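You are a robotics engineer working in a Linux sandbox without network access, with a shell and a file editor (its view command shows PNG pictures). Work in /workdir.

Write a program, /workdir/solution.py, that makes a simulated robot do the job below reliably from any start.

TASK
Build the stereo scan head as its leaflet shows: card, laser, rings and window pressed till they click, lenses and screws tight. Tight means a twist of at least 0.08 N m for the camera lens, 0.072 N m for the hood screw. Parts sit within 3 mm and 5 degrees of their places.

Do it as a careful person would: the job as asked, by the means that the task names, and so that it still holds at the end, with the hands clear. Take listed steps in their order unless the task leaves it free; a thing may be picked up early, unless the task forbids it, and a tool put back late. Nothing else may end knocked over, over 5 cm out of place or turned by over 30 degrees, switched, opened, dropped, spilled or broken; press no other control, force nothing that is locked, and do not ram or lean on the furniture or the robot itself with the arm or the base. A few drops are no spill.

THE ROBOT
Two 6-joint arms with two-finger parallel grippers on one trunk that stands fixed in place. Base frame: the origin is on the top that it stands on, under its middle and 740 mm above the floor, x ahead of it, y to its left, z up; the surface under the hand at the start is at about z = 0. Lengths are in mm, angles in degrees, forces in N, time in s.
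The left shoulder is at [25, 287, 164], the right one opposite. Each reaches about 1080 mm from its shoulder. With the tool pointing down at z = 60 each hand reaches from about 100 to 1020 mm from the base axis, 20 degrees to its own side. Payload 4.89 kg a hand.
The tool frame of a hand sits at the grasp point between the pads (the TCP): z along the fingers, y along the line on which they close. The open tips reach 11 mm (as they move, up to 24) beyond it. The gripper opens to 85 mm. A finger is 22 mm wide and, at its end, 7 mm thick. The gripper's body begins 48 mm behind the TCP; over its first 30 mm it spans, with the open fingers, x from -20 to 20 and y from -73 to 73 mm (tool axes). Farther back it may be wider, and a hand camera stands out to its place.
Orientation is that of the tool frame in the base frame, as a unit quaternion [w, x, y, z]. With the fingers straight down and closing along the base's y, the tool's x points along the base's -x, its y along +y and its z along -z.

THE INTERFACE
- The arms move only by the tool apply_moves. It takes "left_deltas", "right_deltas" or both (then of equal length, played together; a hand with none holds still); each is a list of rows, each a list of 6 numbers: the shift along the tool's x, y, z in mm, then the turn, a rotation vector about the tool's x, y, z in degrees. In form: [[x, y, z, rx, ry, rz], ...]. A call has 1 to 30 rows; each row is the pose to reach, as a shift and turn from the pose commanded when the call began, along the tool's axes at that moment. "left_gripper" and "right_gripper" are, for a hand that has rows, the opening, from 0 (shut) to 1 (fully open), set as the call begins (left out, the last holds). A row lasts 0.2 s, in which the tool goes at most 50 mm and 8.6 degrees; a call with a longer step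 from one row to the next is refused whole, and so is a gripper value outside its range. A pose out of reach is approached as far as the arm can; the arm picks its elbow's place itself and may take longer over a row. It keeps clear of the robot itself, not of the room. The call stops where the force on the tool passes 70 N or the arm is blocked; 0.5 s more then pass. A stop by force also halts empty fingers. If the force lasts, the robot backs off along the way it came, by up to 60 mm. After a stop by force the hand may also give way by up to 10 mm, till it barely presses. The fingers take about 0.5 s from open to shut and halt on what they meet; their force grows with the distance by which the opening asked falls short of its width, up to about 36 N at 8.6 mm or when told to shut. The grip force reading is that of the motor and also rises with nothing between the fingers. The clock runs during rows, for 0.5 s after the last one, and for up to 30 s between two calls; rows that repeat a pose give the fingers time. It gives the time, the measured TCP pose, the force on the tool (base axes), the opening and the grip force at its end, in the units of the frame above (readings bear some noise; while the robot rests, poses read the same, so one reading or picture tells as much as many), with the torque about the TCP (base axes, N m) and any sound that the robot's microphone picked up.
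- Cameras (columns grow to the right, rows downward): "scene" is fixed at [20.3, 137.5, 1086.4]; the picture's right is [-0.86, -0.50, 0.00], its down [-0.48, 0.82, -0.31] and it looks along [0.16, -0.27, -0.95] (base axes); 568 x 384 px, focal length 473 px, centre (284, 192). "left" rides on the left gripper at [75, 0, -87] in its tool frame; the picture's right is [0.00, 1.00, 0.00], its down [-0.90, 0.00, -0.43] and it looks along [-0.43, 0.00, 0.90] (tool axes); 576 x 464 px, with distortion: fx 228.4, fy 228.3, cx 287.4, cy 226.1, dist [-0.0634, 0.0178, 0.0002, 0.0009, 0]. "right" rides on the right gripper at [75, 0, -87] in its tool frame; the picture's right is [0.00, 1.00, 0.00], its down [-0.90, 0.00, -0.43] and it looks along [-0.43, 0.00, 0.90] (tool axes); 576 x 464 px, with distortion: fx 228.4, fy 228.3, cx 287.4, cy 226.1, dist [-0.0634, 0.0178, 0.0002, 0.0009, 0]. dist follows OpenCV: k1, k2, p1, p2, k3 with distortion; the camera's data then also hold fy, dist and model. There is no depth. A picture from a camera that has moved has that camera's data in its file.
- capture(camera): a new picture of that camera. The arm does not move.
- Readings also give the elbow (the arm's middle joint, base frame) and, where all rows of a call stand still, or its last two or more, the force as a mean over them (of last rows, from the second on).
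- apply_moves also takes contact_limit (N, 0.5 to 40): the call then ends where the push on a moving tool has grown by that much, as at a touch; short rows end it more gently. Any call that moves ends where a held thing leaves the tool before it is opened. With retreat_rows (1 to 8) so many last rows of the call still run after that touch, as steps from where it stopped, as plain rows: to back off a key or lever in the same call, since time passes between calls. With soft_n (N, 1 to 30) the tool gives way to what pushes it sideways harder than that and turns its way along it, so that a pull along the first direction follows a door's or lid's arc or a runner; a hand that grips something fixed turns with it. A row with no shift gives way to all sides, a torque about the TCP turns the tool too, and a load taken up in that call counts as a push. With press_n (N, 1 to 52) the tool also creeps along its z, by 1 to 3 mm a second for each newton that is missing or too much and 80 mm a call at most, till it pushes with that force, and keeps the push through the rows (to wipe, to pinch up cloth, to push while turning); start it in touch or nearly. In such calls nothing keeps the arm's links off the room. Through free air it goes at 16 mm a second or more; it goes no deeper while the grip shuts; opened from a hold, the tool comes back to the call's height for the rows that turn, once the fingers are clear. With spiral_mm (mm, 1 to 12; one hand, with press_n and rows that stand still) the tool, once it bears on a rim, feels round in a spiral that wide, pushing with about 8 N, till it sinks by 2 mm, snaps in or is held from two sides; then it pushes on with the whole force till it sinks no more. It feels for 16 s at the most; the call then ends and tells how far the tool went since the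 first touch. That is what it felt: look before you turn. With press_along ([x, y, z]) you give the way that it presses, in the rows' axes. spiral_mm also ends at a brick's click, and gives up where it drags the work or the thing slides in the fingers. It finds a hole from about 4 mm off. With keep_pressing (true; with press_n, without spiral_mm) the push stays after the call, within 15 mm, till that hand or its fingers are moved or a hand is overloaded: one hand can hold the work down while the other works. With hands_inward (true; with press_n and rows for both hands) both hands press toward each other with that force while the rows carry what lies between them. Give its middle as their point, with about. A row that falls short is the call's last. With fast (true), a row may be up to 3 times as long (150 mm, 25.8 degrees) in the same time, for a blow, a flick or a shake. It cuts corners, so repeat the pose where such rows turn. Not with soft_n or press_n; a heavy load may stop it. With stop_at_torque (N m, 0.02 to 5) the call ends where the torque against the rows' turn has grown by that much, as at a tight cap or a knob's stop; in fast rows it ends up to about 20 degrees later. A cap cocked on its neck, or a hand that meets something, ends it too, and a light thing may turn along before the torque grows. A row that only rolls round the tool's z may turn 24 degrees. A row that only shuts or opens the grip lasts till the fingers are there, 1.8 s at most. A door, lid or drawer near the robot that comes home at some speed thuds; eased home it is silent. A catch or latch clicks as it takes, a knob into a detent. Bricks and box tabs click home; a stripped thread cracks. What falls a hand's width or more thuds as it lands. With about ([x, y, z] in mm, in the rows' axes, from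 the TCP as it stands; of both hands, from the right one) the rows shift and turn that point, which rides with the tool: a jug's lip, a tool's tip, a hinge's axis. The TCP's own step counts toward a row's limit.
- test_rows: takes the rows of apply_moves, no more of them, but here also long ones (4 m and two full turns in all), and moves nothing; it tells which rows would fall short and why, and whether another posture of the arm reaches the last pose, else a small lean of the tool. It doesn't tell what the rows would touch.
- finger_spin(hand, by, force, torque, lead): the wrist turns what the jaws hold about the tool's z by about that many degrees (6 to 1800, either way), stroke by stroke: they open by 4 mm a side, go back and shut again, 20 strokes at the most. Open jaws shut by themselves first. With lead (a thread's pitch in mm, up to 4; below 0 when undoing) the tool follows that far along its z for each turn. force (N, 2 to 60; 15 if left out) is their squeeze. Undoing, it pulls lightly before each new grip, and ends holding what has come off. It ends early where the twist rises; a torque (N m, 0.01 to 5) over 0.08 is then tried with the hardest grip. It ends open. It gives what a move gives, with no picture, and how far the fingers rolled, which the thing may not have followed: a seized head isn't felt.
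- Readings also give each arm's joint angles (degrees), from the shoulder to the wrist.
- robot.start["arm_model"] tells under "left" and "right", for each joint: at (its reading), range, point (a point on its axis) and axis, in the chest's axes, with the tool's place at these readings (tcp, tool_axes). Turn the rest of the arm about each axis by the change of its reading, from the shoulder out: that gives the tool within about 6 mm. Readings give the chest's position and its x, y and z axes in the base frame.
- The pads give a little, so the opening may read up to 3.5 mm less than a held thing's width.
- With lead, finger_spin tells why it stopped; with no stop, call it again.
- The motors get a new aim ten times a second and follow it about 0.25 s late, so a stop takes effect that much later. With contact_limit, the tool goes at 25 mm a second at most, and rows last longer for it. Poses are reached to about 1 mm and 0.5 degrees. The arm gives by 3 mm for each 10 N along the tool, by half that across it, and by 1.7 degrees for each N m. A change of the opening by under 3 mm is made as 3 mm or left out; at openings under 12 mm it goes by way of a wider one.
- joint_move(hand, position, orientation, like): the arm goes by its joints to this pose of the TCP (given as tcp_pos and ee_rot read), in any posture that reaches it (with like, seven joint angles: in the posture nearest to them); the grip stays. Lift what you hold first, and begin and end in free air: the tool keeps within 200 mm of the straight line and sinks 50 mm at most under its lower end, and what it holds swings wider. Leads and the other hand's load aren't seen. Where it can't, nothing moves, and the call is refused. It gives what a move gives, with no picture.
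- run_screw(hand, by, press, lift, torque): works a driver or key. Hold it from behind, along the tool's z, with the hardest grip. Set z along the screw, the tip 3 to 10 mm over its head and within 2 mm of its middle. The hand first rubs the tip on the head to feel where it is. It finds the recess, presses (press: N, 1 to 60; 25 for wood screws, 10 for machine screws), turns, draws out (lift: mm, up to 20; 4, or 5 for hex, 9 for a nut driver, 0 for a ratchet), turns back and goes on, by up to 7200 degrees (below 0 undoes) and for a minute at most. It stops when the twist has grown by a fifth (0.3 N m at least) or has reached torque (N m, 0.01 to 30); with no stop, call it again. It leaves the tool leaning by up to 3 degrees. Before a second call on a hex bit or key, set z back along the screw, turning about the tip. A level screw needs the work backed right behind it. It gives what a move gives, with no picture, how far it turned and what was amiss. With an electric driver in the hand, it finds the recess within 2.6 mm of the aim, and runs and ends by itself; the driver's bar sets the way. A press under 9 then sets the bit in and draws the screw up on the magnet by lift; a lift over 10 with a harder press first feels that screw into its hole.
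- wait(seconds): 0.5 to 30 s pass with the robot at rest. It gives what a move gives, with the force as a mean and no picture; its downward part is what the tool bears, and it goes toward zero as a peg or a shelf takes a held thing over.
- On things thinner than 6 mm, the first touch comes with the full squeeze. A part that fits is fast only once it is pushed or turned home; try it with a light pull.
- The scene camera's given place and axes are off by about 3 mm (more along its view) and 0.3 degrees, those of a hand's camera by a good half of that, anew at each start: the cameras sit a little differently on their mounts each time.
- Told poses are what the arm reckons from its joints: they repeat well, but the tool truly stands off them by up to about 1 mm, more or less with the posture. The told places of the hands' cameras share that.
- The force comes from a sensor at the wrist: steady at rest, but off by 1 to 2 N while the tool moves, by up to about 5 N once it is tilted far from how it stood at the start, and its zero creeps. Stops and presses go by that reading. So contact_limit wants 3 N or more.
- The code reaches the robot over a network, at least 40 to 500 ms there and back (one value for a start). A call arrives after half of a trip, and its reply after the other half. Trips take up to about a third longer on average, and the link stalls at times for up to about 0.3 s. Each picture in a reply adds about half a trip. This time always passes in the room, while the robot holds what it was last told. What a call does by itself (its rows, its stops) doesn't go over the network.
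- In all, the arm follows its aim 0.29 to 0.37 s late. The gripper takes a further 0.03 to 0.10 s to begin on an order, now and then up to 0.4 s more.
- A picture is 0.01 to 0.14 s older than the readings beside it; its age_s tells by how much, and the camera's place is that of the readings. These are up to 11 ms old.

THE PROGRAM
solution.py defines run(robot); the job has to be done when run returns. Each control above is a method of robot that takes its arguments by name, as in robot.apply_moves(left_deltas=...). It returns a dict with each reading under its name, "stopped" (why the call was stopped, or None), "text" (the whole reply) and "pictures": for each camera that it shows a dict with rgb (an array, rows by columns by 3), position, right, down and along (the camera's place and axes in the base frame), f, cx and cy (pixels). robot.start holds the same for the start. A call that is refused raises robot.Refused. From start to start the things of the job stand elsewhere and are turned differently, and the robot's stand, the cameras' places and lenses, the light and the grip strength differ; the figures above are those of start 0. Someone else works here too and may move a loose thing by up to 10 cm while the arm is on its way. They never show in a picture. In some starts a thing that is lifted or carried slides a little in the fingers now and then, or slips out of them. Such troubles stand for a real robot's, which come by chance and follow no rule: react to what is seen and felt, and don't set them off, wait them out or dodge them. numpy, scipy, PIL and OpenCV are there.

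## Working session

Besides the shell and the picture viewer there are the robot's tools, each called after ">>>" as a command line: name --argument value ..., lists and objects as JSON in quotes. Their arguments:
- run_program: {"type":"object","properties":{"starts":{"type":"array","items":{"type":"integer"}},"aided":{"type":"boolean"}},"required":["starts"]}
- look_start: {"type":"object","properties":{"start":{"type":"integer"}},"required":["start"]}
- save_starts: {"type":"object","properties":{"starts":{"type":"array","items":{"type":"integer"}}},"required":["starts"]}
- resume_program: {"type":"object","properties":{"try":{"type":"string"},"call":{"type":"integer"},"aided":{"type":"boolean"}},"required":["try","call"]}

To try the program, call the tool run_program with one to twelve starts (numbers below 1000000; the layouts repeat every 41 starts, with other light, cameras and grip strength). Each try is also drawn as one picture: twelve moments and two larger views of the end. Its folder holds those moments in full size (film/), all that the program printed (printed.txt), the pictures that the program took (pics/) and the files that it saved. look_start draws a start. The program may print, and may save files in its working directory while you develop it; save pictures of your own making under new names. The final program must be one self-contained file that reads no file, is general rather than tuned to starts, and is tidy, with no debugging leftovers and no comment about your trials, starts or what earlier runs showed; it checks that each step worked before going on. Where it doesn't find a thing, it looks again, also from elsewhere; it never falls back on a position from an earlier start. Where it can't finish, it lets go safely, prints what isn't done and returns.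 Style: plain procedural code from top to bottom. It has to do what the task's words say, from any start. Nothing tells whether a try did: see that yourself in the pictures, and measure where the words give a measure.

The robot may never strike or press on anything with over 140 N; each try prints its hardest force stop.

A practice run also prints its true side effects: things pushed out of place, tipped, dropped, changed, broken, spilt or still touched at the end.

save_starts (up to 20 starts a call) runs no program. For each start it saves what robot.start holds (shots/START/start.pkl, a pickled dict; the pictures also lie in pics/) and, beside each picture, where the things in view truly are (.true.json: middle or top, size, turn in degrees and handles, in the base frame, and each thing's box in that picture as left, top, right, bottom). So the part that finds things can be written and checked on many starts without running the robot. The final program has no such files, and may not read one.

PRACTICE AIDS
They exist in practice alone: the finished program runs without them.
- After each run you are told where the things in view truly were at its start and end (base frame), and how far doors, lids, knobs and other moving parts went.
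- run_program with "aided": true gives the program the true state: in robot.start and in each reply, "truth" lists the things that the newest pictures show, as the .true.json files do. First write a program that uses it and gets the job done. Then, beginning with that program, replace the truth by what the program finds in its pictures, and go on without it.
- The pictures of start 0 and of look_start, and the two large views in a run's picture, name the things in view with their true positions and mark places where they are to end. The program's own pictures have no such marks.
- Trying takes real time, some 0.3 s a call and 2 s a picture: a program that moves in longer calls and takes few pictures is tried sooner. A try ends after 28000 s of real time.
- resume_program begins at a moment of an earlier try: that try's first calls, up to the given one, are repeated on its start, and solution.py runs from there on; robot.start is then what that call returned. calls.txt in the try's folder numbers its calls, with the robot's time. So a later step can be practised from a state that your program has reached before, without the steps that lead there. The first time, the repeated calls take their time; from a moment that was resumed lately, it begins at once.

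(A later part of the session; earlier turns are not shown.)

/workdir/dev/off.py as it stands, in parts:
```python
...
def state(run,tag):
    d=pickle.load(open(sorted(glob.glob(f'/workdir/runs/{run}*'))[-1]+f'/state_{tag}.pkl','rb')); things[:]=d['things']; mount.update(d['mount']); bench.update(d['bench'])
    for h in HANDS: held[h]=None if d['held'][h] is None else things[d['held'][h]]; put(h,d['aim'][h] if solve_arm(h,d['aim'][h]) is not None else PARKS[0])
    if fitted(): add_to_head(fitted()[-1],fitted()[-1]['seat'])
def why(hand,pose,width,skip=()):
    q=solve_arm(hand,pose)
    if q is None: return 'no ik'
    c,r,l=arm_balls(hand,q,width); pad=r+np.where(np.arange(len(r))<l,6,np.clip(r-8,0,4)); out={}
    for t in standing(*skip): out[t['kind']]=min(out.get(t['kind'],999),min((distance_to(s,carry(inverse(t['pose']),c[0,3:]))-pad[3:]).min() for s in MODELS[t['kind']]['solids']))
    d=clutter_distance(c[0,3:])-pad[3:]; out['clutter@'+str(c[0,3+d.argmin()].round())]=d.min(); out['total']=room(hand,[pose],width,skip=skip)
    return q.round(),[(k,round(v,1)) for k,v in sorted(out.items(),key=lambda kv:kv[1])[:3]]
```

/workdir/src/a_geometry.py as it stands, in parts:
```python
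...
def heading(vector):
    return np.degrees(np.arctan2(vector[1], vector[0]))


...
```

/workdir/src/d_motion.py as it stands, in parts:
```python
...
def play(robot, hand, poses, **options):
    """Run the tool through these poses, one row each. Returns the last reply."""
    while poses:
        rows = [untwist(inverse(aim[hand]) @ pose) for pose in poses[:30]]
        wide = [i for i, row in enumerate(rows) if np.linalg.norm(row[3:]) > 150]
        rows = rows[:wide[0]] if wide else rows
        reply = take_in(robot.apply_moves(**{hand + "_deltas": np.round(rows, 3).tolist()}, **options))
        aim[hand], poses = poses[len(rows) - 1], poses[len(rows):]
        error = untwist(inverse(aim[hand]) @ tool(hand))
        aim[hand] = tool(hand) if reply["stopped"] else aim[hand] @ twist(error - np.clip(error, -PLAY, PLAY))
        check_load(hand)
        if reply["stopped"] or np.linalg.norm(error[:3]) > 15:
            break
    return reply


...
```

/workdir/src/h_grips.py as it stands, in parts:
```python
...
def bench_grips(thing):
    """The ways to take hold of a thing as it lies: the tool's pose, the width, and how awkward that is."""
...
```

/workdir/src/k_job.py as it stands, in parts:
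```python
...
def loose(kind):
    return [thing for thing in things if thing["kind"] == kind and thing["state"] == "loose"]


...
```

```bash
cd /workdir && sed 's/head pan[^|]*//; s/apply_moves//; s/left_mean force[^|]*| right_mean force: \[[^]]*\]//; s/_deltas//g' runs/030_start7/log.txt | sed -n '385,420p;555,590p;850,905p' | cut -c1-230
```

```text
  > top -0.72
#263 573.9  {'left': 3} l:[199.2, -80.6, 129.0] F[0.2, 0.3, -0.3] w0.0  
  > fitted hood True -0.72
#264 snap left by fit_part
  > head 1.04 1 326 [-0.01  0.23  0.    0.    0.   -0.06]
STATE 6 call 264
===== 7 screw 264
  > way screw right 32.28 False 21 0.0
#265 577.2  {'right': 1, 'right_gripper': 0.24705882352941178} r:[16.1, -578.3, 725.5] F[0.8, 0.5, -0.5] w20.8  
#266 582.9  {'right': 22} r:[248.6, -802.7, 492.1] F[-0.4, 1.5, 0.0] w20.8  
#267 588.5  {'right': 23} r:[457.3, -321.5, 75.6] F[-0.7, 1.6, -0.2] w20.8  
#268 snap right by approach
  > close screw [0.76 0.65 0.81 0.66 0.37 0.35] 0.91 [ 0.27 -1.14  2.22 -0.66  0.    0.08]
#269 591.1  {'right': 1} r:[455.5, -319.1, 67.3] F[-0.6, 0.5, 0.2] w20.8  
#270 593.7  {'right': 5, 'contact_limit': 5} r:[455.4, -319.8, 29.7] F[0.4, 1.3, 0.3] w20.8  
#271 596.0  {'right': 7, 'contact_limit': 3} r:[456.0, -319.8, 24.0] F[0.0, 0.9, -0.3] w20.8 stopped in row 7 (right hand): the force on the tool changed by as much as was asked; the commanded pose now lies on the row's line, as f
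  > short -0.42
#272 597.4  {'right': 1, 'right_gripper': 0.0} r:[456.3, -319.8, 25.4] F[-0.2, 0.8, 3.1] w4.0  
#273 598.8  {'right': 5} r:[455.1, -319.7, 51.5] F[0.3, 0.9, -0.4] w0.0 stopped in row 3 (right hand): the held thing left the tool; the commanded pose is now the measured one STOP:stopped in row 3 (right hand): the held thing lef
  > TROUBLE the screw slipped out of the right hand
#274 601.2  {'right': 1, 'right_gripper': 0.10588235294117647} r:[455.0, -319.8, 51.4] F[0.6, 1.0, -0.7] w10.0  
#275 603.5  {'right': 6} r:[431.2, -285.0, 170.2] F[-0.2, 1.1, -1.0] w10.0  
#276 snap right by look_round
#277 609.1  {'right': 19} r:[476.4, -311.8, 169.9] F[-0.2, 1.7, -0.6] w10.0  
#278 snap right by look_round
#279 614.6  {'right': 19} r:[431.7, -337.8, 170.0] F[0.6, 1.5, -0.3] w10.0  
#280 snap right by look_round
  > found screw 0.89 [ 466.12 -319.52    1.77] [-0.29  0.95  0.12]
  > way screw right 31.28 False 21 0.0
#281 620.8  {'right': 1, 'right_gripper': 0.24705882352941178} r:[431.7, -337.8, 169.9] F[0.6, 1.9, -0.2] w20.8  
#282 626.7  {'left': 24} l:[436.9, 483.1, 467.0] F[0.4, -0.2, 0.0] w0.0  
#283 631.3  {'right': 17} r:[46.6, -121.7, 74.0] F[0.4, 1.7, -0.2] w20.8  
#284 snap right by approach
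  > close screw [0.79 0.74 0.79 0.72 0.72 0.71 0.37 0.33 0.13] 0.91 [ 0.28  0.11  2.27  1.49  0.   -0.18]
#285 633.6  {'right': 1} r:[48.8, -121.9, 66.9] F[-0.7, 1.8, 0.2] w20.8  
#286 636.2  {'right': 5, 'contact_limit': 5} r:[48.8, -122.1, 29.8] F[0.0, 2.0, -0.2] w20.8  
STATE 7 call 397
===== 8 screw 397
  > way screw right 29.13 False 21 0.0
#398 1024.0  {'right': 1, 'right_gripper': 0.24705882352941178} r:[436.6, -484.5, 464.3] F[-0.9, 1.6, -0.4] w20.8  
#399 1029.5  {'right': 22} r:[465.0, -313.9, 74.7] F[0.3, 1.2, 0.1] w20.8  
#400 snap right by approach
  > close screw [0.79 0.7  0.79 0.79 0.71 0.7  0.7  0.39 0.11] 0.93 [ 0.13  0.14  1.03  1.62  0.   -0.2 ]
#401 1031.9  {'right': 1} r:[465.1, -312.9, 66.9] F[0.5, 0.8, -0.4] w20.8  
#402 1034.4  {'right': 5, 'contact_limit': 5} r:[465.0, -313.0, 30.2] F[-1.2, 0.9, 0.4] w20.8  
#403 1036.7  {'right': 7, 'contact_limit': 3} r:[464.9, -313.9, 23.9] F[0.0, 1.9, 0.6] w20.8 stopped in row 6 (right hand): the force on the tool changed by as much as was asked; the commanded pose now lies on the row's line, as f
  > short -0.51
#404 1038.2  {'right': 1, 'right_gripper': 0.0} r:[464.9, -313.9, 24.1] F[-0.8, 1.1, 0.9] w4.0  
#405 1040.2  {'right': 5} r:[463.6, -314.0, 74.8] F[-0.6, 0.7, -1.0] w4.0  
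#406 snap right by take
  TRUE held screw off in tool axes [ 1.  -0.3  0.1] tilt 83 believed 83.0
  > grasp screw [0.08 0.   0.   0.   0.   0.   0.  ] 2 [ 0.  0.  0.  0. -0. -0.]
#407 1042.7  {'left': 1, 'left_gripper': 0.27058823529411763} l:[249.8, 8.9, 126.8] F[-0.4, -0.1, 0.3] w22.8  
#408 1047.8  {'left': 20} l:[436.8, 483.0, 467.4] F[-0.3, -0.5, -0.2] w22.8  
#409 1050.2  {'right': 12} r:[431.4, -188.3, 100.8] F[-0.5, 1.6, 0.3] w0.0 heard: thud | stopped in row 6 (right hand): the held thing left the tool; the commanded pose is now the measured one STOP:stopped in row 6 (right hand): t
  > TROUBLE the screw slipped out of the right hand
#410 1052.3  {'right': 1, 'right_gripper': 0.10588235294117647} r:[431.8, -188.5, 101.3] F[0.2, 1.4, -0.3] w10.0  
#411 1055.4  {'right': 10} r:[404.1, -152.5, 170.0] F[0.1, 1.7, -0.1] w10.0  
#412 snap right by look_round
#413 1061.0  {'right': 19} r:[456.0, -161.3, 170.3] F[0.2, 0.6, 0.1] w10.0  
#414 snap right by look_round
#415 1066.6  {'right': 19} r:[422.1, -201.2, 169.9] F[0.2, 1.9, -0.5] w10.0  
#416 snap right by look_round
  > found screw 0.86 [ 366.03 -120.22    1.77] [ 0.73 -0.67  0.12]
  > way screw right 33.51 False 21 0.0
#417 1074.9  {'right': 1, 'right_gripper': 0.24705882352941178} r:[422.1, -201.1, 169.9] F[-0.1, 1.4, -0.2] w20.8  
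#418 1078.0  {'right': 10} r:[369.5, -123.9, 74.4] F[0.3, 0.5, -0.1] w20.8  
#419 snap right by approach
  > close screw [0.8  0.74 0.79 0.67 0.48 0.3 ] 0.87 [ 0.31  0.15  2.49 -0.52  0.    0.06]
#420 1080.3  {'right': 1} r:[371.4, -125.1, 66.9] F[-0.1, 1.5, 0.6] w20.8  
#421 1082.9  {'right': 5, 'contact_limit': 5} r:[371.5, -125.0, 29.7] F[-0.6, 1.3, 0.1] w20.8  
#422 1085.2  {'right': 7, 'contact_limit': 3} r:[371.5, -125.3, 24.1] F[-0.3, 1.6, 0.9] w20.8 stopped in row 7 (right hand): the force on the tool changed by as much as was asked; the commanded pose now lies on the row's line, as 
  > short -0.16
#623 1739.1  {'left': 1, 'left_gripper': 0.0} l:[246.6, 60.4, 24.6] F[-0.5, 0.2, 1.1] w41.2  
#624 1741.2  {'left': 5} l:[246.1, 61.0, 74.6] F[-0.7, 0.2, -0.3] w41.2  
#625 snap left by take
  TRUE held lens off in tool axes [-0.   0.1  0.1] tilt 88 believed 86.9
  > grasp lens [0.7  0.43 0.07 0.16 0.17 0.65 0.58] 66 [ 0.32 -0.06 -0.4  -0.05  0.02  0.05]
#626 1743.4  {'right': 1, 'right_gripper': 0.4823529411764706} r:[438.3, -482.4, 467.5] F[0.1, 0.8, -0.2] w41.2  
#627 1749.5  {'left': 21} l:[146.9, 46.3, 586.2] F[0.1, -0.2, 0.0] w41.2  
#628 1756.6  {'left': 30} l:[351.0, -168.9, 314.6] F[-0.3, 1.3, -0.9] w41.2  
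#629 1759.0  {'left': 7} l:[337.7, -31.4, 120.4] F[-0.1, 1.3, -2.4] w41.2  
#630 snap left by hand_over
  TRUE held lens off in tool axes [-0.3 -0.3 -0.2] tilt 46 believed 45.1
  > grasp lens [0.57 0.09 0.07 0.15 0.53 0.49 0.51] 61 [-0.85 -0.07 -1.13 -0.   -0.03 -0.12]
#631 1764.0  {'right': 16} r:[377.9, -80.4, 171.3] F[-0.4, 2.0, 1.1] w41.2  
#632 snap left by hand_over
  TRUE held lens off in tool axes [-0.2 -0.4 -0.3] tilt 46 believed 45.1
#633 snap right by hand_over
  > grasp lens [0.6  0.11 0.04 0.13 0.48 0.57 0.63] 62 [-1.16 -0.04 -1.79 -0.   -9.85 -0.1 ]
  > SLID
#634 1766.7  {'right': 2} r:[367.2, -64.9, 151.0] F[0.7, 1.3, 1.7] w41.2  
#635 1768.8  {'right': 5, 'contact_limit': 5} r:[359.1, -51.9, 136.0] F[-0.9, 1.8, 2.0] w41.2  
  > handover [-0.67 -0.32 -1.13 -0.25 -0.06  0.3 ]
#636 1770.2  {'right': 1, 'right_gripper': 0.0} r:[359.3, -52.0, 135.9] F[-1.1, -0.9, 1.0] w26.8  
#637 1771.6  {'left': 1, 'left_gripper': 0.6258823529411766} l:[337.8, -32.5, 120.3] F[-0.4, 1.6, -2.0] w52.8  
#638 1774.1  {'right': 4} r:[368.1, -73.6, 162.1] F[-0.5, 3.9, -2.4] w22.1 stopped in row 4 (right hand): the held thing left the tool; the commanded pose is now the measured one STOP:stopped in row 4 (right hand): the held thing 
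#639 1776.0  {'left': 25} l:[344.3, -49.6, 173.3] F[-2.0, 3.7, -3.1] w54.4 stops so far: 1, the hardest at 70 N | stopped in row 4 (right hand): the force on the tool passed its limit at 70 N (the readings are from after the stop)
#640 1785.3  {'right': 30} r:[72.7, -214.7, 325.7] F[-1.1, 2.4, 1.4] w0.0 stops so far: 1, the hardest at 70 N 
  > TROUBLE the lens slipped out of the right hand
#641 1787.2  {'right': 1, 'right_gripper': 0.10588235294117647} r:[72.9, -214.6, 325.6] F[-1.5, 2.6, 1.3] w10.0  | stops so far: 1, the hardest at 70 N 
#642 1791.0  {'right': 13} r:[143.0, -200.4, 170.9] F[0.0, 0.6, 0.6] w10.0 stops so far: 1, the hardest at 70 N 
#643 snap right by look_round
#644 1797.3  {'left': 23} l:[477.9, 465.5, 430.3] F[-0.1, -0.2, 0.0] w53.5 stops so far: 1, the hardest at 70 N 
#645 1798.9  {'left': 3} l:[437.2, 483.5, 466.2] F[-0.5, 0.0, 0.2] w53.5 stops so far: 1, the hardest at 70 N 
#646 1805.9  {'right': 28} r:[134.5, -154.8, 169.8] F[-0.4, 0.7, -1.2] w10.0 stops so far: 1, the hardest at 70 N 
#647 snap right by look_round
#648 1809.3  {'right': 8} r:[115.3, -152.1, 169.7] F[0.1, 1.1, -0.5] w10.0 stops so far: 1, the hardest at 70 N 
#649 snap right by look_round
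#650 1813.1  {'left': 1, 'left_gripper': 0.10588235294117647} l:[437.3, 483.5, 466.0] F[-0.2, -0.1, -0.1] w8.4  | stops so far: 1, the hardest at 70 N 
#651 1816.5  {'left': 12} l:[402.0, 150.6, 361.9] F[0.1, 1.4, -0.9] w8.4 stops so far: 1, the hardest at 70 N 
#652 snap left by survey
#653 1818.6  {'left': 2} l:[401.4, 105.2, 362.5] F[0.1, 1.5, -1.1] w8.4 stops so far: 1, the hardest at 70 N 
#654 snap left by survey
#655 1821.9  {'left': 8} l:[456.3, 200.2, 213.0] F[-0.7, 0.1, 0.8] w8.4 stops so far: 1, the hardest at 70 N 
#656 snap left by survey
#657 1823.9  {'left': 2} l:[454.6, 154.8, 213.3] F[-0.6, 0.8, 0.2] w8.4 stops so far: 1, the hardest at 70 N 
#658 snap left by survey
#659 1826.9  {'left': 6} l:[455.2, -0.6, 213.8] F[-0.5, 0.5, 0.3] w8.4 stops so far: 1, the hardest at 70 N 
#660 snap left by survey
#661 1828.9  {'left': 2} l:[455.0, -45.1, 212.8] F[-0.8, 0.5, 0.2] w8.4 stops so far: 1, the hardest at 70 N 
#662 snap left by survey
#663 1831.7  {'left': 6} l:[315.0, -0.2, 212.5] F[-0.5, -0.1, 0.2] w8.4 stops so far: 1, the hardest at 70 N 
#664 snap left by survey
#665 1833.8  {'left': 2} l:[315.4, -45.6, 212.9] F[-0.5, 0.4, 0.2] w8.4 stops so far: 1, the hardest at 70 N 
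#666 snap left by survey
#667 1836.7  {'left': 6} l:[184.8, 0.5, 212.2] F[-0.2, 0.1, 0.6] w8.4 stops so far: 1, the hardest at 70 N 
#668 snap left by survey
```

```bash
cd /workdir && grep -h "> cpu" runs/030*/log.txt; dev/sm 030_start6 "> head|> grasp" 140 | sed -n '/===== 7/,$p' | head -90
```

```text
  > cpu 103.14 real 1864.38
  > cpu 107.0 real 3219.57
  > cpu 483.75 real 1857.37
  > cpu 126.08 real 3008.82
===== 7 screw 257
 > way screw left 30.38 False 21 0.0
 > close screw [0.85 0.56 0.85 0.58 0.13] 0.95 [ 0.08 0.69 0.64 0.05 0. -0.01]
 > short -0.31
 TRUE held screw [-0.2 -0.3 0.6] tilt 86 believed 83.1
 > SLID
 > TROUBLE the screw slipped out of the left hand
 > way screw right 1.45 False 13 20.0
 > close screw [0.83 0.72 0.84 0.71 0.14 0.14] 0.91 [ 0.03 0.18 0.25 0.59 0. -0.07]
 > short 0.06
 TRUE held screw [ 0.5 -0.5 -0.4] tilt 84 believed 82.9
 > way screw right 17.57 False 21 0.0
 > close screw [0.86 0.71 0.86 0.75 0.55 0.53] 0.9 [-0. -0.82 -0.02 -0.27 0. 0.03]
 > short -0.21
 TRUE held screw [-0.2 0. -1.4] tilt 82 believed 83.1
 > way screw right 17.63 False 21 0.0
 > close screw [0.76 0.48 0.77 0.77 0.69 0.69 0.32 0.16] 0.86 [-0.03 -2.02 -0.26 -0.73 0. 0.09]
 > short -0.11
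 TRUE held screw [ 0. -0. -1.1] tilt 86 believed 83.1
 > way screw right 17.64 False 21 0.0
 > close screw [0.85 0.7 0.86 0.71 0.56 0.37] 0.92 [-0.05 -0.61 -0.41 -0.15 0. 0.02]
 > short -0.21
 TRUE held screw [-0.4 -0.4 -0.1] tilt 83 believed 83.0
 > way screw right 17.64 False 21 0.0
 > close screw [0.74 0.46 0.81 0.66 0.46 0.15] 0.86 [ 0.01 -1.12 0.05 -0.81 -0. 0.1 ]
 > short -0.21
 TRUE held screw [0. 0.6 0.3] tilt 84 believed 83.1
 > way screw right 17.64 False 21 0.0
 > close screw [0.77 0.47 0.82 0.81 0.69 0.69 0.5 0.46] 0.88 [-0.07 -0.66 -0.57 1.07 -0. -0.13]
 > short -0.21
 TRUE held screw [-0.8 0.1 -0.3] tilt 83 believed 83.0
 > way screw right 17.64 False 21 0.0
 > close screw [0.81 0.72 0.82 0.82 0.7 0.7 0.5 0.3 0.11] 0.92 [ 0.01 -0.55 0.09 1.56 0. -0.19]
 > short -0.31
 TRUE held screw [-1.2 -0.2 -1.4] tilt 84 believed 83.0
 > way screw right 17.63 False 21 0.0
 > close screw [0.79 0.69 0.77 0.7 0.49 0.42] 0.84 [ 0.22 -1.34 1.79 0.12 0. -0.01]
 > short -0.01
 TRUE held screw [0.5 0.2 0.2] tilt 84 believed 83.0
 > way screw right 17.63 False 21 0.0
 > close screw [0.84 0.57 0.84 0.84 0.72 0.7 0.68 0.55] 0.9 [-0.04 -1.09 -0.35 1.21 0. -0.15]
 > short -0.11
 TRUE held screw [-0.3 0.1 -0.4] tilt 83 believed 83.0
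 > way screw right 17.63 False 21 0.0
 > close screw [0.82 0.56 0.85 0.71 0.52 0.47] 0.92 [-0.05 -0.63 -0.4 -0.58 -0. 0.07]
 > short -0.41
 TRUE held screw [-0.2 0.2 -0.3] tilt 83 believed 83.0
 > way screw right 17.63 False 21 0.0
 > close screw [0.88 0.67 0.89 0.67 0.47 0.33] 0.9 [ 0.06 -1. 0.46 -0.07 0. 0.01]
 > short -0.21
 TRUE held screw [-1.6 0.4 -0.5] tilt 86 believed 83.1
 > cpu 483.75 real 1857.37
```

```bash
cd /workdir && dev/sm 030_start11 "> head|> grasp" 140 | sed -n '/===== 7/,$p' | uniq | head -90
```

```text
===== 7 screw 259
 > way screw left 32.35 False 21 0.0
 > close screw [0.68 0.6 0.67 0.67 0.61 0.56 0.34 0.3 0.12 0.1 ] 0.81 [-0.03 0.35 -0.21 1.65 0. -0.2 ]
 > short 0.09
 > TROUBLE the left hand missed the screw
 > way screw right 30.62 False 21 0.0
 > close screw [0. 0.] 0.17 [0. 0. 0. 0. 0. 0.]
 > way screw right 31.65 False 21 0.0
 > close screw [0.67 0.57 0.64 0.64 0.63 0.27] 0.89 [-0.09 -0.23 -0.71 -0.53 -0. 0.07]
 > short -0.01
 TRUE held screw [-1.4 0. -0.1] tilt 83 believed 83.1
 TRUE held screw [-0.5 0.4 -0.5] tilt 46 believed 45.4
 TRUE held screw [-0.7 0.4 -0.4] tilt 46 believed 45.5
 > handover [ 0.32 -0.19 0.55 -0.31 0.29 -0.03]
 TRUE held screw [ 0.2 -0.4 -1.1] tilt 0 believed 0.3
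 > passed 0.51 [-0.71 0. -0. 0. 0. -0. ]
 > way screw left 52.24 True 25 0.0
 > close screw [0.84 0.71 0.7 0.46 0.28] 0.81 [ 0.27 -1.88 0. 0. 0. 0. ]
 > short -0.79
 TRUE held screw [0. 0.7 0.5] tilt 3 believed 0.3
 > SLID
 > way screw left 52.23 True 25 0.0
 > close screw [0.18 0.79 0.61 0.19] 0.95 [ 1.92 5.11 1.77 71.54 59.04 -80.86]
 > way screw left 32.88 False 21 0.0
 > close screw [0.84 0.61 0.84 0.56 0.5 0.27] 0.91 [ 0.09 -0.44 0.74 -2.56 0. 0.31]
 > short -0.01
 TRUE held screw [ 1.4 -0.7 -0.7] tilt 84 believed 83.0
 TRUE held screw [ 1.8 -0.5 -0.7] tilt 46 believed 45.1
 TRUE held screw [ 1.6 -0.6 -0.9] tilt 46 believed 45.1
 > SLID
 > handover [-0.27 -0.15 -0.13 -0.17 -0.15 0.11]
 TRUE held screw [0.4 0.7 1.9] tilt 2 believed 0.2
 > passed 0.12 [ 0.52 0. 0. -0. 0. 0. ]
 > probe [0. 0.] [-0.41 -0.06] 23.51 23.51
 > probe [0.6 0. ] [1.18 0.26] 23.71 23.71
 > probe [0.2 0.4] [-0.13 -0.12] 23.71 23.71
 > probe [ 0.6 -0.4] [ 0.79 -0.24] 23.41 23.41
 > probe [-0.6 0.6] [-0.37 0.44] 23.81 23.81
 > probe [-1.2 0. ] [-1.07 -0.5 ] 23.21 23.21
 > probe [ 0. -0.8] [-0.51 0.47] 23.51 23.51
 > probe [0.4 0.6] [ 0.54 -0.04] 23.41 23.41
 > probe [ 0. -0.8] [-0.13 -0.84] 23.31 23.31
 > probe [0.4 0.8] [0.69 1.01] 23.51 23.51
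 > probe [-1.4 0.4] [-1.6 -0.24] 23.51 23.51
 > probe [ 0.8 -1. ] [ 0.95 -0.13] 23.41 23.41
 > probe [-0.2 1.2] [-0.43 0.52] 23.51 23.51
 > probe [ 1.6 -0.6] [ 2.12 -0.08] 23.41 23.41
 > probe [-1.2 0.8] [-1.18 0.39] 23.41 23.41
 > probe [ 0.8 -1. ] [ 0.36 -0.87] 23.41 23.41
 > probe [-0.8 -1.2] [-0.91 -0.75] 23.41 23.41
 > probe [1.6 0.8] [1.73 0.14] 23.61 23.61
 > probe [-0.2 1.2] [-0.36 1.52] 23.31 23.31
 > probe [ 1.4 -0.8] [ 2.03 -0.86] 23.51 23.51
 > TROUBLE the screw does not go in
 > way screw right 51.71 True 25 0.0
 > close screw [0.66 0.63 0.42 0.31 0.31] 0.78 [-0.66 1.58 0. 0. 0. 0. ]
 > short -0.39
 TRUE held screw [-0. 0.1 -0.3] tilt 1 believed 0.3
 > SLID
 TRUE held screw [0.4 0.3 0. ] tilt 1 believed 0.2
 > probe [0. 0.] [ 0.2 -0.49] 4.6 4.6
 > top -0.05
 > top -0.15
 > spin it turns too hard, or the strokes slip, at about 0.01 N m [ 0.06 0.64 -3.8 0.16 0.05 -26.46]
 > top -0.15
 > spin the twist at the wrist rose to the torque asked for [ -0.8 0.31 0.2 -0.11 -0.2 -18.7 ]
 > top -0.25
 > spin the twist at the wrist rose to the torque asked for [ 0.38 -0.59 0.3 -0.26 0.01 -18.19]
 > strokes 15
 > top -0.22
 > fitted screw True -0.22
===== 8 screw 515
 > TROUBLE there is no room to take the screw
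 > cpu 103.14 real 1864.38
```

```bash
cd /workdir && sed 's/head pan[^|]*//; s/apply_moves//; s/left_mean force[^|]*| right_mean force: \[[^]]*\]//; s/_deltas//g' runs/030_start5/log.txt | sed -n '/===== 7/,$p' | sed -n '20,135p' | cut -c1-330 | sed 's/finger_spin {.hand.: //; s/torque.: 0.11, .lead.: 0.01}//'
```

```text
#358 snap right by hand_over
  TRUE held screw off in tool axes [ 0.2 -0.8 -0.7] tilt 47 believed 44.8
  > grasp screw [0.08 0.   0.   0.   0.   0.   0.  ] 2 [ 0.  0.  0. -0. -0.  0.]
#359 865.0  {'left': 15} l:[391.8, 118.2, 167.8] F[1.7, 2.4, 1.4] w22.8  
#360 snap right by hand_over
  TRUE held screw off in tool axes [ 0.7 -0.7  0.1] tilt 47 believed 44.8
#361 snap left by hand_over
  > grasp screw [0.47 0.07 0.   0.51 0.17 0.3  0.27] 20 [ 4.25  0.   -0.87 -0.   -0.84 -0.01]
  > SLID
#362 868.3  {'left': 2} l:[382.9, 100.6, 148.4] F[2.0, 2.1, 1.2] w22.8  
#363 870.5  {'left': 5, 'contact_limit': 5} l:[375.0, 88.1, 132.8] F[1.5, 2.2, 1.2] w22.8  
  > handover [ 1.07 -0.3  -0.14  0.07  0.19 -0.08]
#364 872.1  {'left': 1, 'left_gripper': 0.0} l:[375.1, 88.3, 132.9] F[2.0, 2.7, 1.6] w8.8  
#365 873.6  {'right': 1, 'right_gripper': 0.18823529411764706} r:[355.1, 51.3, 121.2] F[-0.4, -1.2, -0.5] w16.0  
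#366 875.6  {'left': 4} l:[393.3, 118.5, 167.6] F[1.4, 2.3, 0.8] w8.8  
#367 883.0  {'right': 29} r:[434.4, -483.0, 467.9] F[-0.2, -0.3, -1.1] w16.0  
#368 886.8  {'left': 13} l:[256.6, -152.9, 123.2] F[0.1, 0.4, 0.5] w8.8  
#369 snap left by line_up
  TRUE held screw off in tool axes [-1.   0.4  0.7] tilt 1 believed 0.3
  > grasp screw [0.49 0.45 0.32 0.35 0.53 0.35 0.44] 21 [-3.34  0.02  0.49 -0.02  1.22 -0.01]
  > passed 0.4 [-0.89 -0.    0.    0.   -0.   -0.  ]
  > head 0.92 1 362 [-0.08 -0.04  0.    0.    0.    0.09]
#370 889.4  {'left': 1, 'contact_limit': 6} l:[257.6, -152.4, 110.7] F[0.3, 0.6, 0.5] w8.8  
#371 891.6  {'left': 5, 'contact_limit': 4} l:[257.6, -152.7, 98.7] F[0.1, 0.4, 0.4] w8.8  
#372 895.5  {'left': 16, 'contact_limit': 3.5} l:[257.9, -152.2, 77.9] F[0.0, 0.5, 1.3] w8.8 stopped in row 14 (left hand): the force on the tool changed by as much as was asked; the commanded pose now lies on the row's line, as far along as the tool got STOP:stopped in row 14 (left hand): the force on the tool changed by as muc
  > probe [0. 0.] [0.49 0.1 ] 5.11 5.11
#373 897.1  {'left': 1, 'left_gripper': 0.18588235294117647} l:[257.8, -152.3, 77.9] F[0.4, -0.1, 0.8] w15.5  
#374 898.4  {'left': 1} l:[258.0, -153.1, 89.8] F[0.0, 0.2, 0.1] w15.5  
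#375 899.8  {'left': 1, 'left_gripper': 0.18823529411764706} l:[258.0, -153.1, 89.7] F[0.2, 0.4, 0.2] w15.5  
#376 903.2  {'left': 13, 'contact_limit': 3} l:[257.8, -152.6, 72.9] F[-0.2, 0.7, 1.2] w15.5 stopped in row 12 (left hand): the force on the tool changed by as much as was asked; the commanded pose now lies on the row's line, as far along as the tool got STOP:stopped in row 12 (left hand): the force on the tool changed by as muc
  > top -0.85
#377 904.5  {'left': 1} l:[257.7, -152.6, 73.0] F[-0.1, 0.6, 0.8] w15.5  
#378 910.5 'left', 'by': 35.0, ' l:[257.8, -152.6, 73.0] F[-0.2, 0.3, 0.5] w14.8  | fingers rolled: 35.0 | strokes: 1 
#379 912.7  {'left': 5, 'left_gripper': 0.2} l:[257.7, -152.6, 73.0] F[0.0, 0.3, 0.8] w17.5  
#380 914.6  {'left': 5, 'stop_at_torque': 0.12, 'left_gripper': 0.0} l:[257.4, -152.3, 73.1] F[0.3, 0.4, 0.6] w8.8 stopped in row 5 (left hand): the torque grew by the amount asked; the commanded pose is now the measured one STOP:stopped in row 5 (left hand): the torque grew by the amount asked; the commanded pose is now the mea
  > stiff 0
#381 916.2  {'left': 1, 'left_gripper': 0.2} l:[257.4, -152.3, 73.0] F[0.1, 0.2, 0.7] w17.5  
#382 918.0  {'left': 3} l:[258.2, -152.1, 89.6] F[0.2, 0.2, 0.3] w17.5  
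#383 919.3  {'left': 1, 'left_gripper': 0.18823529411764706} l:[258.2, -152.1, 89.5] F[0.2, 0.1, 0.3] w17.5  
#384 922.7  {'left': 13, 'contact_limit': 3} l:[258.1, -151.9, 72.9] F[-0.5, 0.4, 0.9] w17.5 stopped in row 12 (left hand): the force on the tool changed by as much as was asked; the commanded pose now lies on the row's line, as far along as the tool got STOP:stopped in row 12 (left hand): the force on the tool changed by as muc
  > top -0.85
#385 924.2  {'left': 2} l:[257.3, -152.4, 73.1] F[-0.1, 0.2, 0.4] w17.5  
#386 931.7 'left', 'by': 70.0, ' l:[257.5, -152.3, 73.1] F[0.0, 0.8, 0.6] w14.8  | fingers rolled: 70.0 | strokes: 2 
#387 933.5  {'left': 3} l:[257.5, -152.3, 73.1] F[-0.1, 0.8, 0.9] w14.8  
#388 941.5 'left', 'by': 70.0, ' l:[257.6, -152.3, 73.0] F[-0.2, 0.2, 0.6] w14.8  | fingers rolled: 70.0 | strokes: 2 
#389 943.3  {'left': 3} l:[257.6, -152.2, 73.1] F[0.0, 0.2, 0.5] w14.8  
#390 951.1 'left', 'by': 70.0, ' l:[257.6, -152.2, 73.1] F[0.0, 0.6, 0.6] w14.8  | fingers rolled: 70.0 | strokes: 2 
#391 952.9  {'left': 3} l:[257.6, -152.1, 73.1] F[0.3, 0.8, 0.5] w14.8  
#392 960.7 'left', 'by': 70.0, ' l:[257.6, -152.1, 73.1] F[-0.5, 0.7, 0.9] w14.8  | fingers rolled: 70.0 | strokes: 2 
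#393 962.4  {'left': 3} l:[257.6, -152.0, 73.1] F[-0.1, 0.4, 0.3] w14.8  
#394 970.5 'left', 'by': 70.0, ' l:[257.8, -152.0, 73.0] F[0.2, 0.2, 0.7] w14.8  | fingers rolled: 70.0 | strokes: 2 
#395 972.2  {'left': 3} l:[257.8, -152.0, 73.1] F[0.6, 0.3, 0.4] w14.8  
#396 979.7 'left', 'by': 70.0, ' l:[257.8, -152.0, 73.0] F[0.1, -0.3, 0.7] w14.8  | fingers rolled: 70.0 | strokes: 2 
#397 981.4  {'left': 3} l:[257.8, -152.0, 73.1] F[-0.3, 0.5, -0.1] w14.8  
#398 988.9 'left', 'by': 70.0, ' l:[257.7, -151.9, 74.1] F[0.0, 0.5, 0.5] w14.8  | fingers rolled: 70.0 | strokes: 2 
#399 990.7  {'left': 3} l:[257.7, -151.9, 74.0] F[-0.1, 0.0, 0.1] w14.8  
#400 998.5 'left', 'by': 70.0, ' l:[257.8, -151.9, 73.9] F[0.3, 0.5, 0.6] w14.8  | fingers rolled: 70.0 | strokes: 2 
#401 1000.2  {'left': 3} l:[257.8, -151.9, 73.9] F[0.2, 0.3, 0.1] w14.8  
#402 1008.0 'left', 'by': 70.0, ' l:[257.7, -152.0, 73.7] F[-0.4, 0.5, 0.3] w14.8  | fingers rolled: 70.0 | strokes: 2 
#403 1009.8  {'left': 3} l:[257.7, -152.0, 73.6] F[-0.2, 0.2, 0.2] w14.8  
#404 1017.3 'left', 'by': 70.0, ' l:[257.6, -152.1, 73.2] F[-0.1, 0.7, 0.6] w14.8  | fingers rolled: 70.0 | strokes: 2 
#405 1019.3  {'left': 3} l:[257.6, -152.1, 73.1] F[0.1, 0.5, 0.5] w14.8  
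#406 1026.8 'left', 'by': 70.0, ' l:[257.6, -152.0, 72.9] F[-0.1, -0.2, 0.4] w14.8  | fingers rolled: 70.0 | strokes: 2 
#407 1028.6  {'left': 3} l:[257.6, -152.0, 73.0] F[-0.2, 0.0, 0.4] w14.8  
#408 1036.7 'left', 'by': 70.0, ' l:[257.6, -152.8, 73.4] F[0.0, 0.2, 0.0] w14.8  | fingers rolled: 70.0 | strokes: 2 
#409 1038.4  {'left': 3} l:[257.6, -152.8, 73.4] F[0.0, 0.4, 0.5] w14.8  
#410 1046.5 'left', 'by': 70.0, ' l:[257.8, -152.6, 73.4] F[0.2, 0.6, -0.3] w14.8  | fingers rolled: 70.0 | strokes: 2 
#411 1048.3  {'left': 3} l:[257.7, -152.6, 73.3] F[-0.2, 0.3, 0.3] w14.8  
#412 1056.1 'left', 'by': 70.0, ' l:[256.9, -152.5, 73.4] F[0.0, 0.7, 0.7] w14.8  | fingers rolled: 70.0 | strokes: 2 
#413 1057.4  {'left': 1} l:[256.9, -152.5, 73.4] F[0.0, 0.8, 0.5] w14.8  
#414 1059.2  {'left': 3} l:[257.2, -152.4, 73.3] F[-0.1, 0.4, 0.5] w14.8  
#415 1067.0 'left', 'by': 70.0, ' l:[256.6, -151.9, 74.3] F[-1.0, 1.2, 0.4] w14.8  | fingers rolled: 70.0 | strokes: 2 
#416 1068.3  {'left': 1} l:[256.6, -151.9, 74.3] F[-0.7, 1.0, 0.6] w14.8  
#417 1070.2  {'left': 3} l:[258.1, -152.4, 73.2] F[-0.3, 0.5, 0.4] w14.8  
#418 1078.0 'left', 'by': 70.0, ' l:[256.5, -152.2, 73.0] F[-0.1, 0.3, 0.5] w14.8  | fingers rolled: 70.0 | strokes: 2 
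#419 1079.3  {'left': 1} l:[256.5, -152.2, 73.0] F[0.3, 0.4, 0.5] w14.8  
#420 1081.1  {'left': 3} l:[257.7, -152.0, 73.1] F[-0.2, 0.3, 0.3] w14.8  
#421 1089.2 'left', 'by': 70.0, ' l:[256.8, -151.6, 73.1] F[-0.1, 0.1, 0.4] w14.8  | fingers rolled: 70.0 | strokes: 2 
#422 1090.5  {'left': 1} l:[256.8, -151.6, 73.1] F[-0.2, 0.2, 0.3] w14.8  
#423 1092.3  {'left': 3} l:[257.0, -152.1, 73.0] F[-0.4, 0.7, 0.2] w14.8  
#424 1099.8 'left', 'by': 70.0, ' l:[256.1, -152.6, 73.6] F[-0.4, 0.2, 0.5] w14.5  | fingers rolled: 70.0 | strokes: 2 
#425 1101.2  {'left': 1} l:[256.1, -152.6, 73.6] F[-0.5, 0.0, 0.4] w14.5  
#426 1103.1  {'left': 3} l:[258.0, -152.2, 73.5] F[0.4, 0.1, 0.5] w14.5  
#427 1110.9 'left', 'by': 70.0, ' l:[256.7, -151.9, 74.6] F[-0.4, 0.4, 0.6] w14.8  | fingers rolled: 70.0 | strokes: 2 
#428 1112.3  {'left': 1} l:[256.7, -151.9, 74.6] F[-0.5, 0.4, 0.5] w14.8  
#429 1114.0  {'left': 3} l:[256.9, -152.9, 73.4] F[0.0, 0.5, -0.2] w14.8  
#430 1121.8 'left', 'by': 70.0, ' l:[255.8, -152.5, 73.5] F[-0.2, 0.3, 0.3] w14.5  | fingers rolled: 70.0 | strokes: 2 
#431 1123.1  {'left': 1} l:[255.8, -152.5, 73.5] F[-0.2, 0.3, 0.2] w14.5  
#432 1124.8  {'left': 3} l:[258.0, -152.2, 73.5] F[0.0, 0.4, 0.1] w14.5  
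#433 1132.4 'left', 'by': 70.0, ' l:[257.3, -152.1, 73.7] F[0.1, 0.7, 0.4] w14.8  | fingers rolled: 70.0 | strokes: 2 
#434 1134.2  {'left': 3} l:[257.3, -152.1, 73.6] F[0.2, 0.3, 0.2] w14.8  
#435 1141.7 'left', 'by': 70.0, ' l:[256.5, -152.4, 73.3] F[0.0, -0.1, 0.2] w14.8  | fingers rolled: 70.0 | strokes: 2 
#436 1143.2  {'left': 1} l:[256.5, -152.4, 73.3] F[0.3, -0.2, 0.5] w14.8  
#437 1145.0  {'left': 3} l:[257.2, -151.7, 73.7] F[0.1, 0.3, 0.2] w14.8  
#438 1152.7 'left', 'by': 70.0, ' l:[257.2, -151.5, 73.7] F[-0.4, 0.1, 0.1] w14.5  | fingers rolled: 70.0 | strokes: 2 
#439 1154.1  {'left': 1} l:[257.2, -151.6, 73.7] F[-0.4, 0.0, 0.0] w14.5  
#440 1155.9  {'left': 3} l:[257.7, -152.4, 73.4] F[0.0, 0.2, 0.6] w14.5  
#441 1163.7 'left', 'by': 70.0, ' l:[257.4, -152.4, 73.4] F[0.1, 0.0, 0.0] w14.8  | fingers rolled: 70.0 | strokes: 2 
#442 1165.4  {'left': 3} l:[257.4, -152.4, 73.4] F[-0.1, 0.5, 0.2] w14.8  
#443 1173.6 'left', 'by': 70.0, ' l:[256.9, -152.2, 73.2] F[-0.1, 0.0, 0.4] w14.5  | fingers rolled: 70.0 | strokes: 2 
#444 1175.0  {'left': 1} l:[256.9, -152.2, 73.2] F[-0.1, 0.3, -0.1] w14.5  
#445 1176.8  {'left': 3} l:[257.7, -152.1, 74.3] F[0.3, 0.3, 0.2] w14.5  
#446 1184.2 'left', 'by': 70.0, ' l:[257.2, -152.3, 74.2] F[-0.1, 0.1, -0.2] w14.5  | fingers rolled: 70.0 | strokes: 2 
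#447 1185.6  {'left': 1} l:[257.2, -152.3, 74.1] F[0.0, -0.1, 0.1] w14.5  
#448 1187.3  {'left': 3} l:[257.2, -152.3, 74.1] F[0.1, 0.0, 0.4] w14.5  
#449 1195.1 'left', 'by': 70.0, ' l:[257.0, -152.2, 73.8] F[0.0, 0.8, 0.1] w14.5  | fingers rolled: 70.0 | strokes: 2 
#450 1196.4  {'left': 1} l:[257.0, -152.2, 73.8] F[0.1, 0.6, 0.1] w14.5  
#451 1198.2  {'left': 3} l:[257.4, -152.8, 73.8] F[0.0, -0.2, 0.1] w14.8  
#452 1205.7 'left', 'by': 70.0, ' l:[257.3, -152.7, 73.6] F[0.1, 0.8, 0.2] w14.5  | fingers rolled: 70.0 | strokes: 2 
#453 1207.6  {'left': 3} l:[257.3, -152.7, 73.6] F[-0.3, 0.1, 0.2] w14.5  
#454 1215.4 'left', 'by': 70.0, ' l:[257.0, -152.6, 74.3] F[0.1, 0.2, 0.3] w14.5  | fingers rolled: 70.0 | strokes: 2 
#455 1216.8  {'left': 1} l:[257.0, -152.6, 74.3] F[0.1, 0.5, 0.3] w14.5  
#456 1218.7  {'left': 3} l:[257.0, -152.2, 73.2] F[-0.1, 0.1, 0.3] w14.5  
#457 1228.8 'left', 'by': 70.0, ' l:[257.2, -152.2, 73.1] F[-0.3, 0.3, 0.4] w14.8  | fingers rolled: 70.0 | strokes: 2 
#458 1230.5  {'left': 3} l:[257.2, -152.2, 73.0] F[-0.4, 0.2, 0.0] w14.8  
#459 1247.8 'left', 'by': 70.0, ' l:[257.0, -152.2, 73.1] F[-0.3, 0.3, 0.2] w14.5  | fingers rolled: 70.0 | strokes: 2 
```

```bash
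cd /workdir && ls runs/030_start11/pics | wc -l; ls runs/030_start11/sh | wc -l; cat > /tmp/t1.py <<'E'
exec(open('/workdir/dev/off.py').read())
state('030_start11','7')
for t in things: print(t['kind'],t['state'],t['pose'][:3,3].round(),t['pose'][:3,2].round(2),round(heading(t['pose'][:3,0])))
t=loose('screw')[0]
for h in HANDS:
  for pose,w,a in bench_grips(t):
    print(h,w,a,why(h,pose,w+8,[t]))
E
python3 /tmp/t1.py; ls runs/030_start11/sh | head -40 | tr '\n' ' '
```

```text
188
91
chassis fitted [ 175. -192.    0.] [0. 0. 1.] 123
hood fitted [ 175. -192.    6.] [0. 0. 1.] 123
holder loose [ 394. -370.    0.] [0. 0. 1.] 79
driver loose [ 484. -279.    4.] [-0.04  1.    0.07] 92
card fitted [ 159. -202.    6.] [0. 0. 1.] 123
module fitted [ 138. -135.    6.] [0. 0. 1.] 123
module fitted [ 212. -249.    6.] [0. 0. 1.] 123
laser fitted [ 168. -173.    6.] [0. 0. 1.] 123
window loose [ 489. -366.    0.] [0. 0. 1.] 0
ring loose [402. 128.   0.] [0. 0. 1.] 0
ring loose [542. 175.   0.] [0. 0. 1.] 0
lens loose [494.  80.  12.] [ 0.11 -0.99  0.05] -84
lens loose [ 337. -164.   12.] [-1.    0.    0.05] 180
sink fitted [ 194. -206.    6.] [0. 0. 1.] 123
screw loose [ 185. -361.    2.] [-0.51  0.85  0.12] 121
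screw fitted [ 119. -104.   27.] [0. 0. 1.] 123
left 5 0.0 (array([  71.,   50.,   67.,  116.,   90., -168.]), [('total', np.float64(-30.7)), ('hood', np.float64(19.6)), ('chassis', np.float64(39.6))])
left 26.0 16.0 (array([ 71.,  49.,  69., 117.,  90., -77.]), [('total', np.float64(-26.4)), ('hood', np.float64(32.0)), ('chassis', np.float64(42.7))])
left 5 5.0 (array([  70.,   62.,   39.,   81.,   86., -169.]), [('total', np.float64(-46.3)), ('hood', np.float64(29.5)), ('chassis', np.float64(38.9))])
left 26.0 18.5 (array([ 65.,  46.,  76., 124.,  70., -83.]), [('total', np.float64(-7.2)), ('hood', np.float64(20.0)), ('chassis', np.float64(34.8))])
left 5 5.0 (array([  73.,   45.,   84.,  148.,   95., -167.]), [('total', np.float64(-27.8)), ('hood', np.float64(9.2)), ('chassis', np.float64(31.9))])
left 26.0 18.5 (array([ 77.,  54.,  59., 106., 109., -70.]), [('total', np.float64(-62.5)), ('hood', np.float64(38.5)), ('chassis', np.float64(38.7))])
left 5 10.0 no ik
left 26.0 21.0 (array([ 59.,  47.,  81., 128.,  50., -90.]), [('hood', np.float64(-1.5)), ('total', np.float64(-1.5)), ('chassis', np.float64(18.4))])
left 5 10.0 (array([  75.,   46.,   96.,  181.,  100., -168.]), [('total', np.float64(-19.3)), ('hood', np.float64(-0.3)), ('chassis', np.float64(20.6))])
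left 26.0 21.0 (array([ 82.,  62.,  45.,  89., 126., -60.]), [('total', np.float64(-99.6)), ('hood', np.float64(39.6)), ('chassis', np.float64(40.6))])
left 5 3.0 (array([ 71.,  50.,  67., 116.,  90.,  12.]), [('total', np.float64(-30.7)), ('hood', np.float64(19.6)), ('chassis', np.float64(39.6))])
left 26.0 16.0 (array([ 71.,  49.,  69., 117.,  90., 103.]), [('total', np.float64(-60.0)), ('hood', np.float64(32.0)), ('chassis', np.float64(42.7))])
left 5 8.0 (array([ 73.,  45.,  84., 148.,  95.,  13.]), [('total', np.float64(-27.8)), ('hood', np.float64(9.2)), ('chassis', np.float64(31.9))])
left 26.0 18.5 (array([ 77.,  54.,  59., 106., 109., 110.]), [('total', np.float64(-90.9)), ('hood', np.float64(38.5)), ('chassis', np.float64(38.7))])
left 5 8.0 (array([70., 62., 39., 81., 86., 11.]), [('total', np.float64(-46.3)), ('hood', np.float64(29.5)), ('chassis', np.float64(38.9))])
left 26.0 18.5 (array([ 65.,  46.,  76., 124.,  70.,  97.]), [('total', np.float64(-19.4)), ('hood', np.float64(20.0)), ('chassis', np.float64(35.4))])
left 5 13.0 (array([ 75.,  46.,  96., 181., 100.,  12.]), [('total', np.float64(-19.3)), ('hood', np.float64(-0.3)), ('chassis', np.float64(20.6))])
left 26.0 21.0 (array([ 82.,  62.,  45.,  89., 126., 120.]), [('total', np.float64(-99.6)), ('hood', np.float64(39.6)), ('chassis', np.float64(40.6))])
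left 5 13.0 no ik
left 26.0 21.0 (array([ 59.,  47.,  81., 128.,  50.,  90.]), [('hood', np.float64(-1.5)), ('total', np.float64(-1.5)), ('chassis', np.float64(15.2))])
right 5 0.0 no ik
right 26.0 16.0 no ik
right 5 5.0 no ik
right 26.0 18.5 no ik
right 5 5.0 no ik
right 26.0 18.5 no ik
right 5 10.0 no ik
right 26.0 21.0 (array([  4.,  -6., 150., 107., 107., 159.]), [('hood', np.float64(-1.5)), ('total', np.float64(-1.5)), ('chassis', np.float64(18.4))])
right 5 10.0 no ik
right 26.0 21.0 no ik
right 5 3.0 no ik
right 26.0 16.0 no ik
right 5 8.0 no ik
right 26.0 18.5 no ik
right 5 8.0 no ik
right 26.0 18.5 no ik
right 5 13.0 no ik
right 26.0 21.0 no ik
right 5 13.0 (array([-58., -26., 160.,  94.,  89.,   1.]), [('total', np.float64(-68.1)), ('hood', np.float64(39.5)), ('chassis', np.float64(41.3))])
right 26.0 21.0 (array([  4.,  -6., 150., 107., 107., -21.]), [('hood', np.float64(-1.5)), ('total', np.float64(-1.5)), ('chassis', np.float64(15.2))])
0005.pkl 0007.pkl 0009.pkl 0011.pkl 0013.pkl 0015.pkl 0017.pkl 0019.pkl 0021.pkl 0023.pkl 0025.pkl 0027.pkl 0029.pkl 0031.pkl 0035.pkl 0037.pkl 0039.pkl 0041.pkl 0043.pkl 0045.pkl 0047.pkl 0049.pkl 0051.pkl 0053.pkl 0055.pkl 0057.pkl 0062.pkl 0064.pkl 0066.pkl 0068.pkl 0071.pkl 0073.pkl 0075.pkl 0077.pkl 0080.pkl 0084.pkl 0090.pkl 0094.pkl 0108.pkl 0112.pkl 
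```

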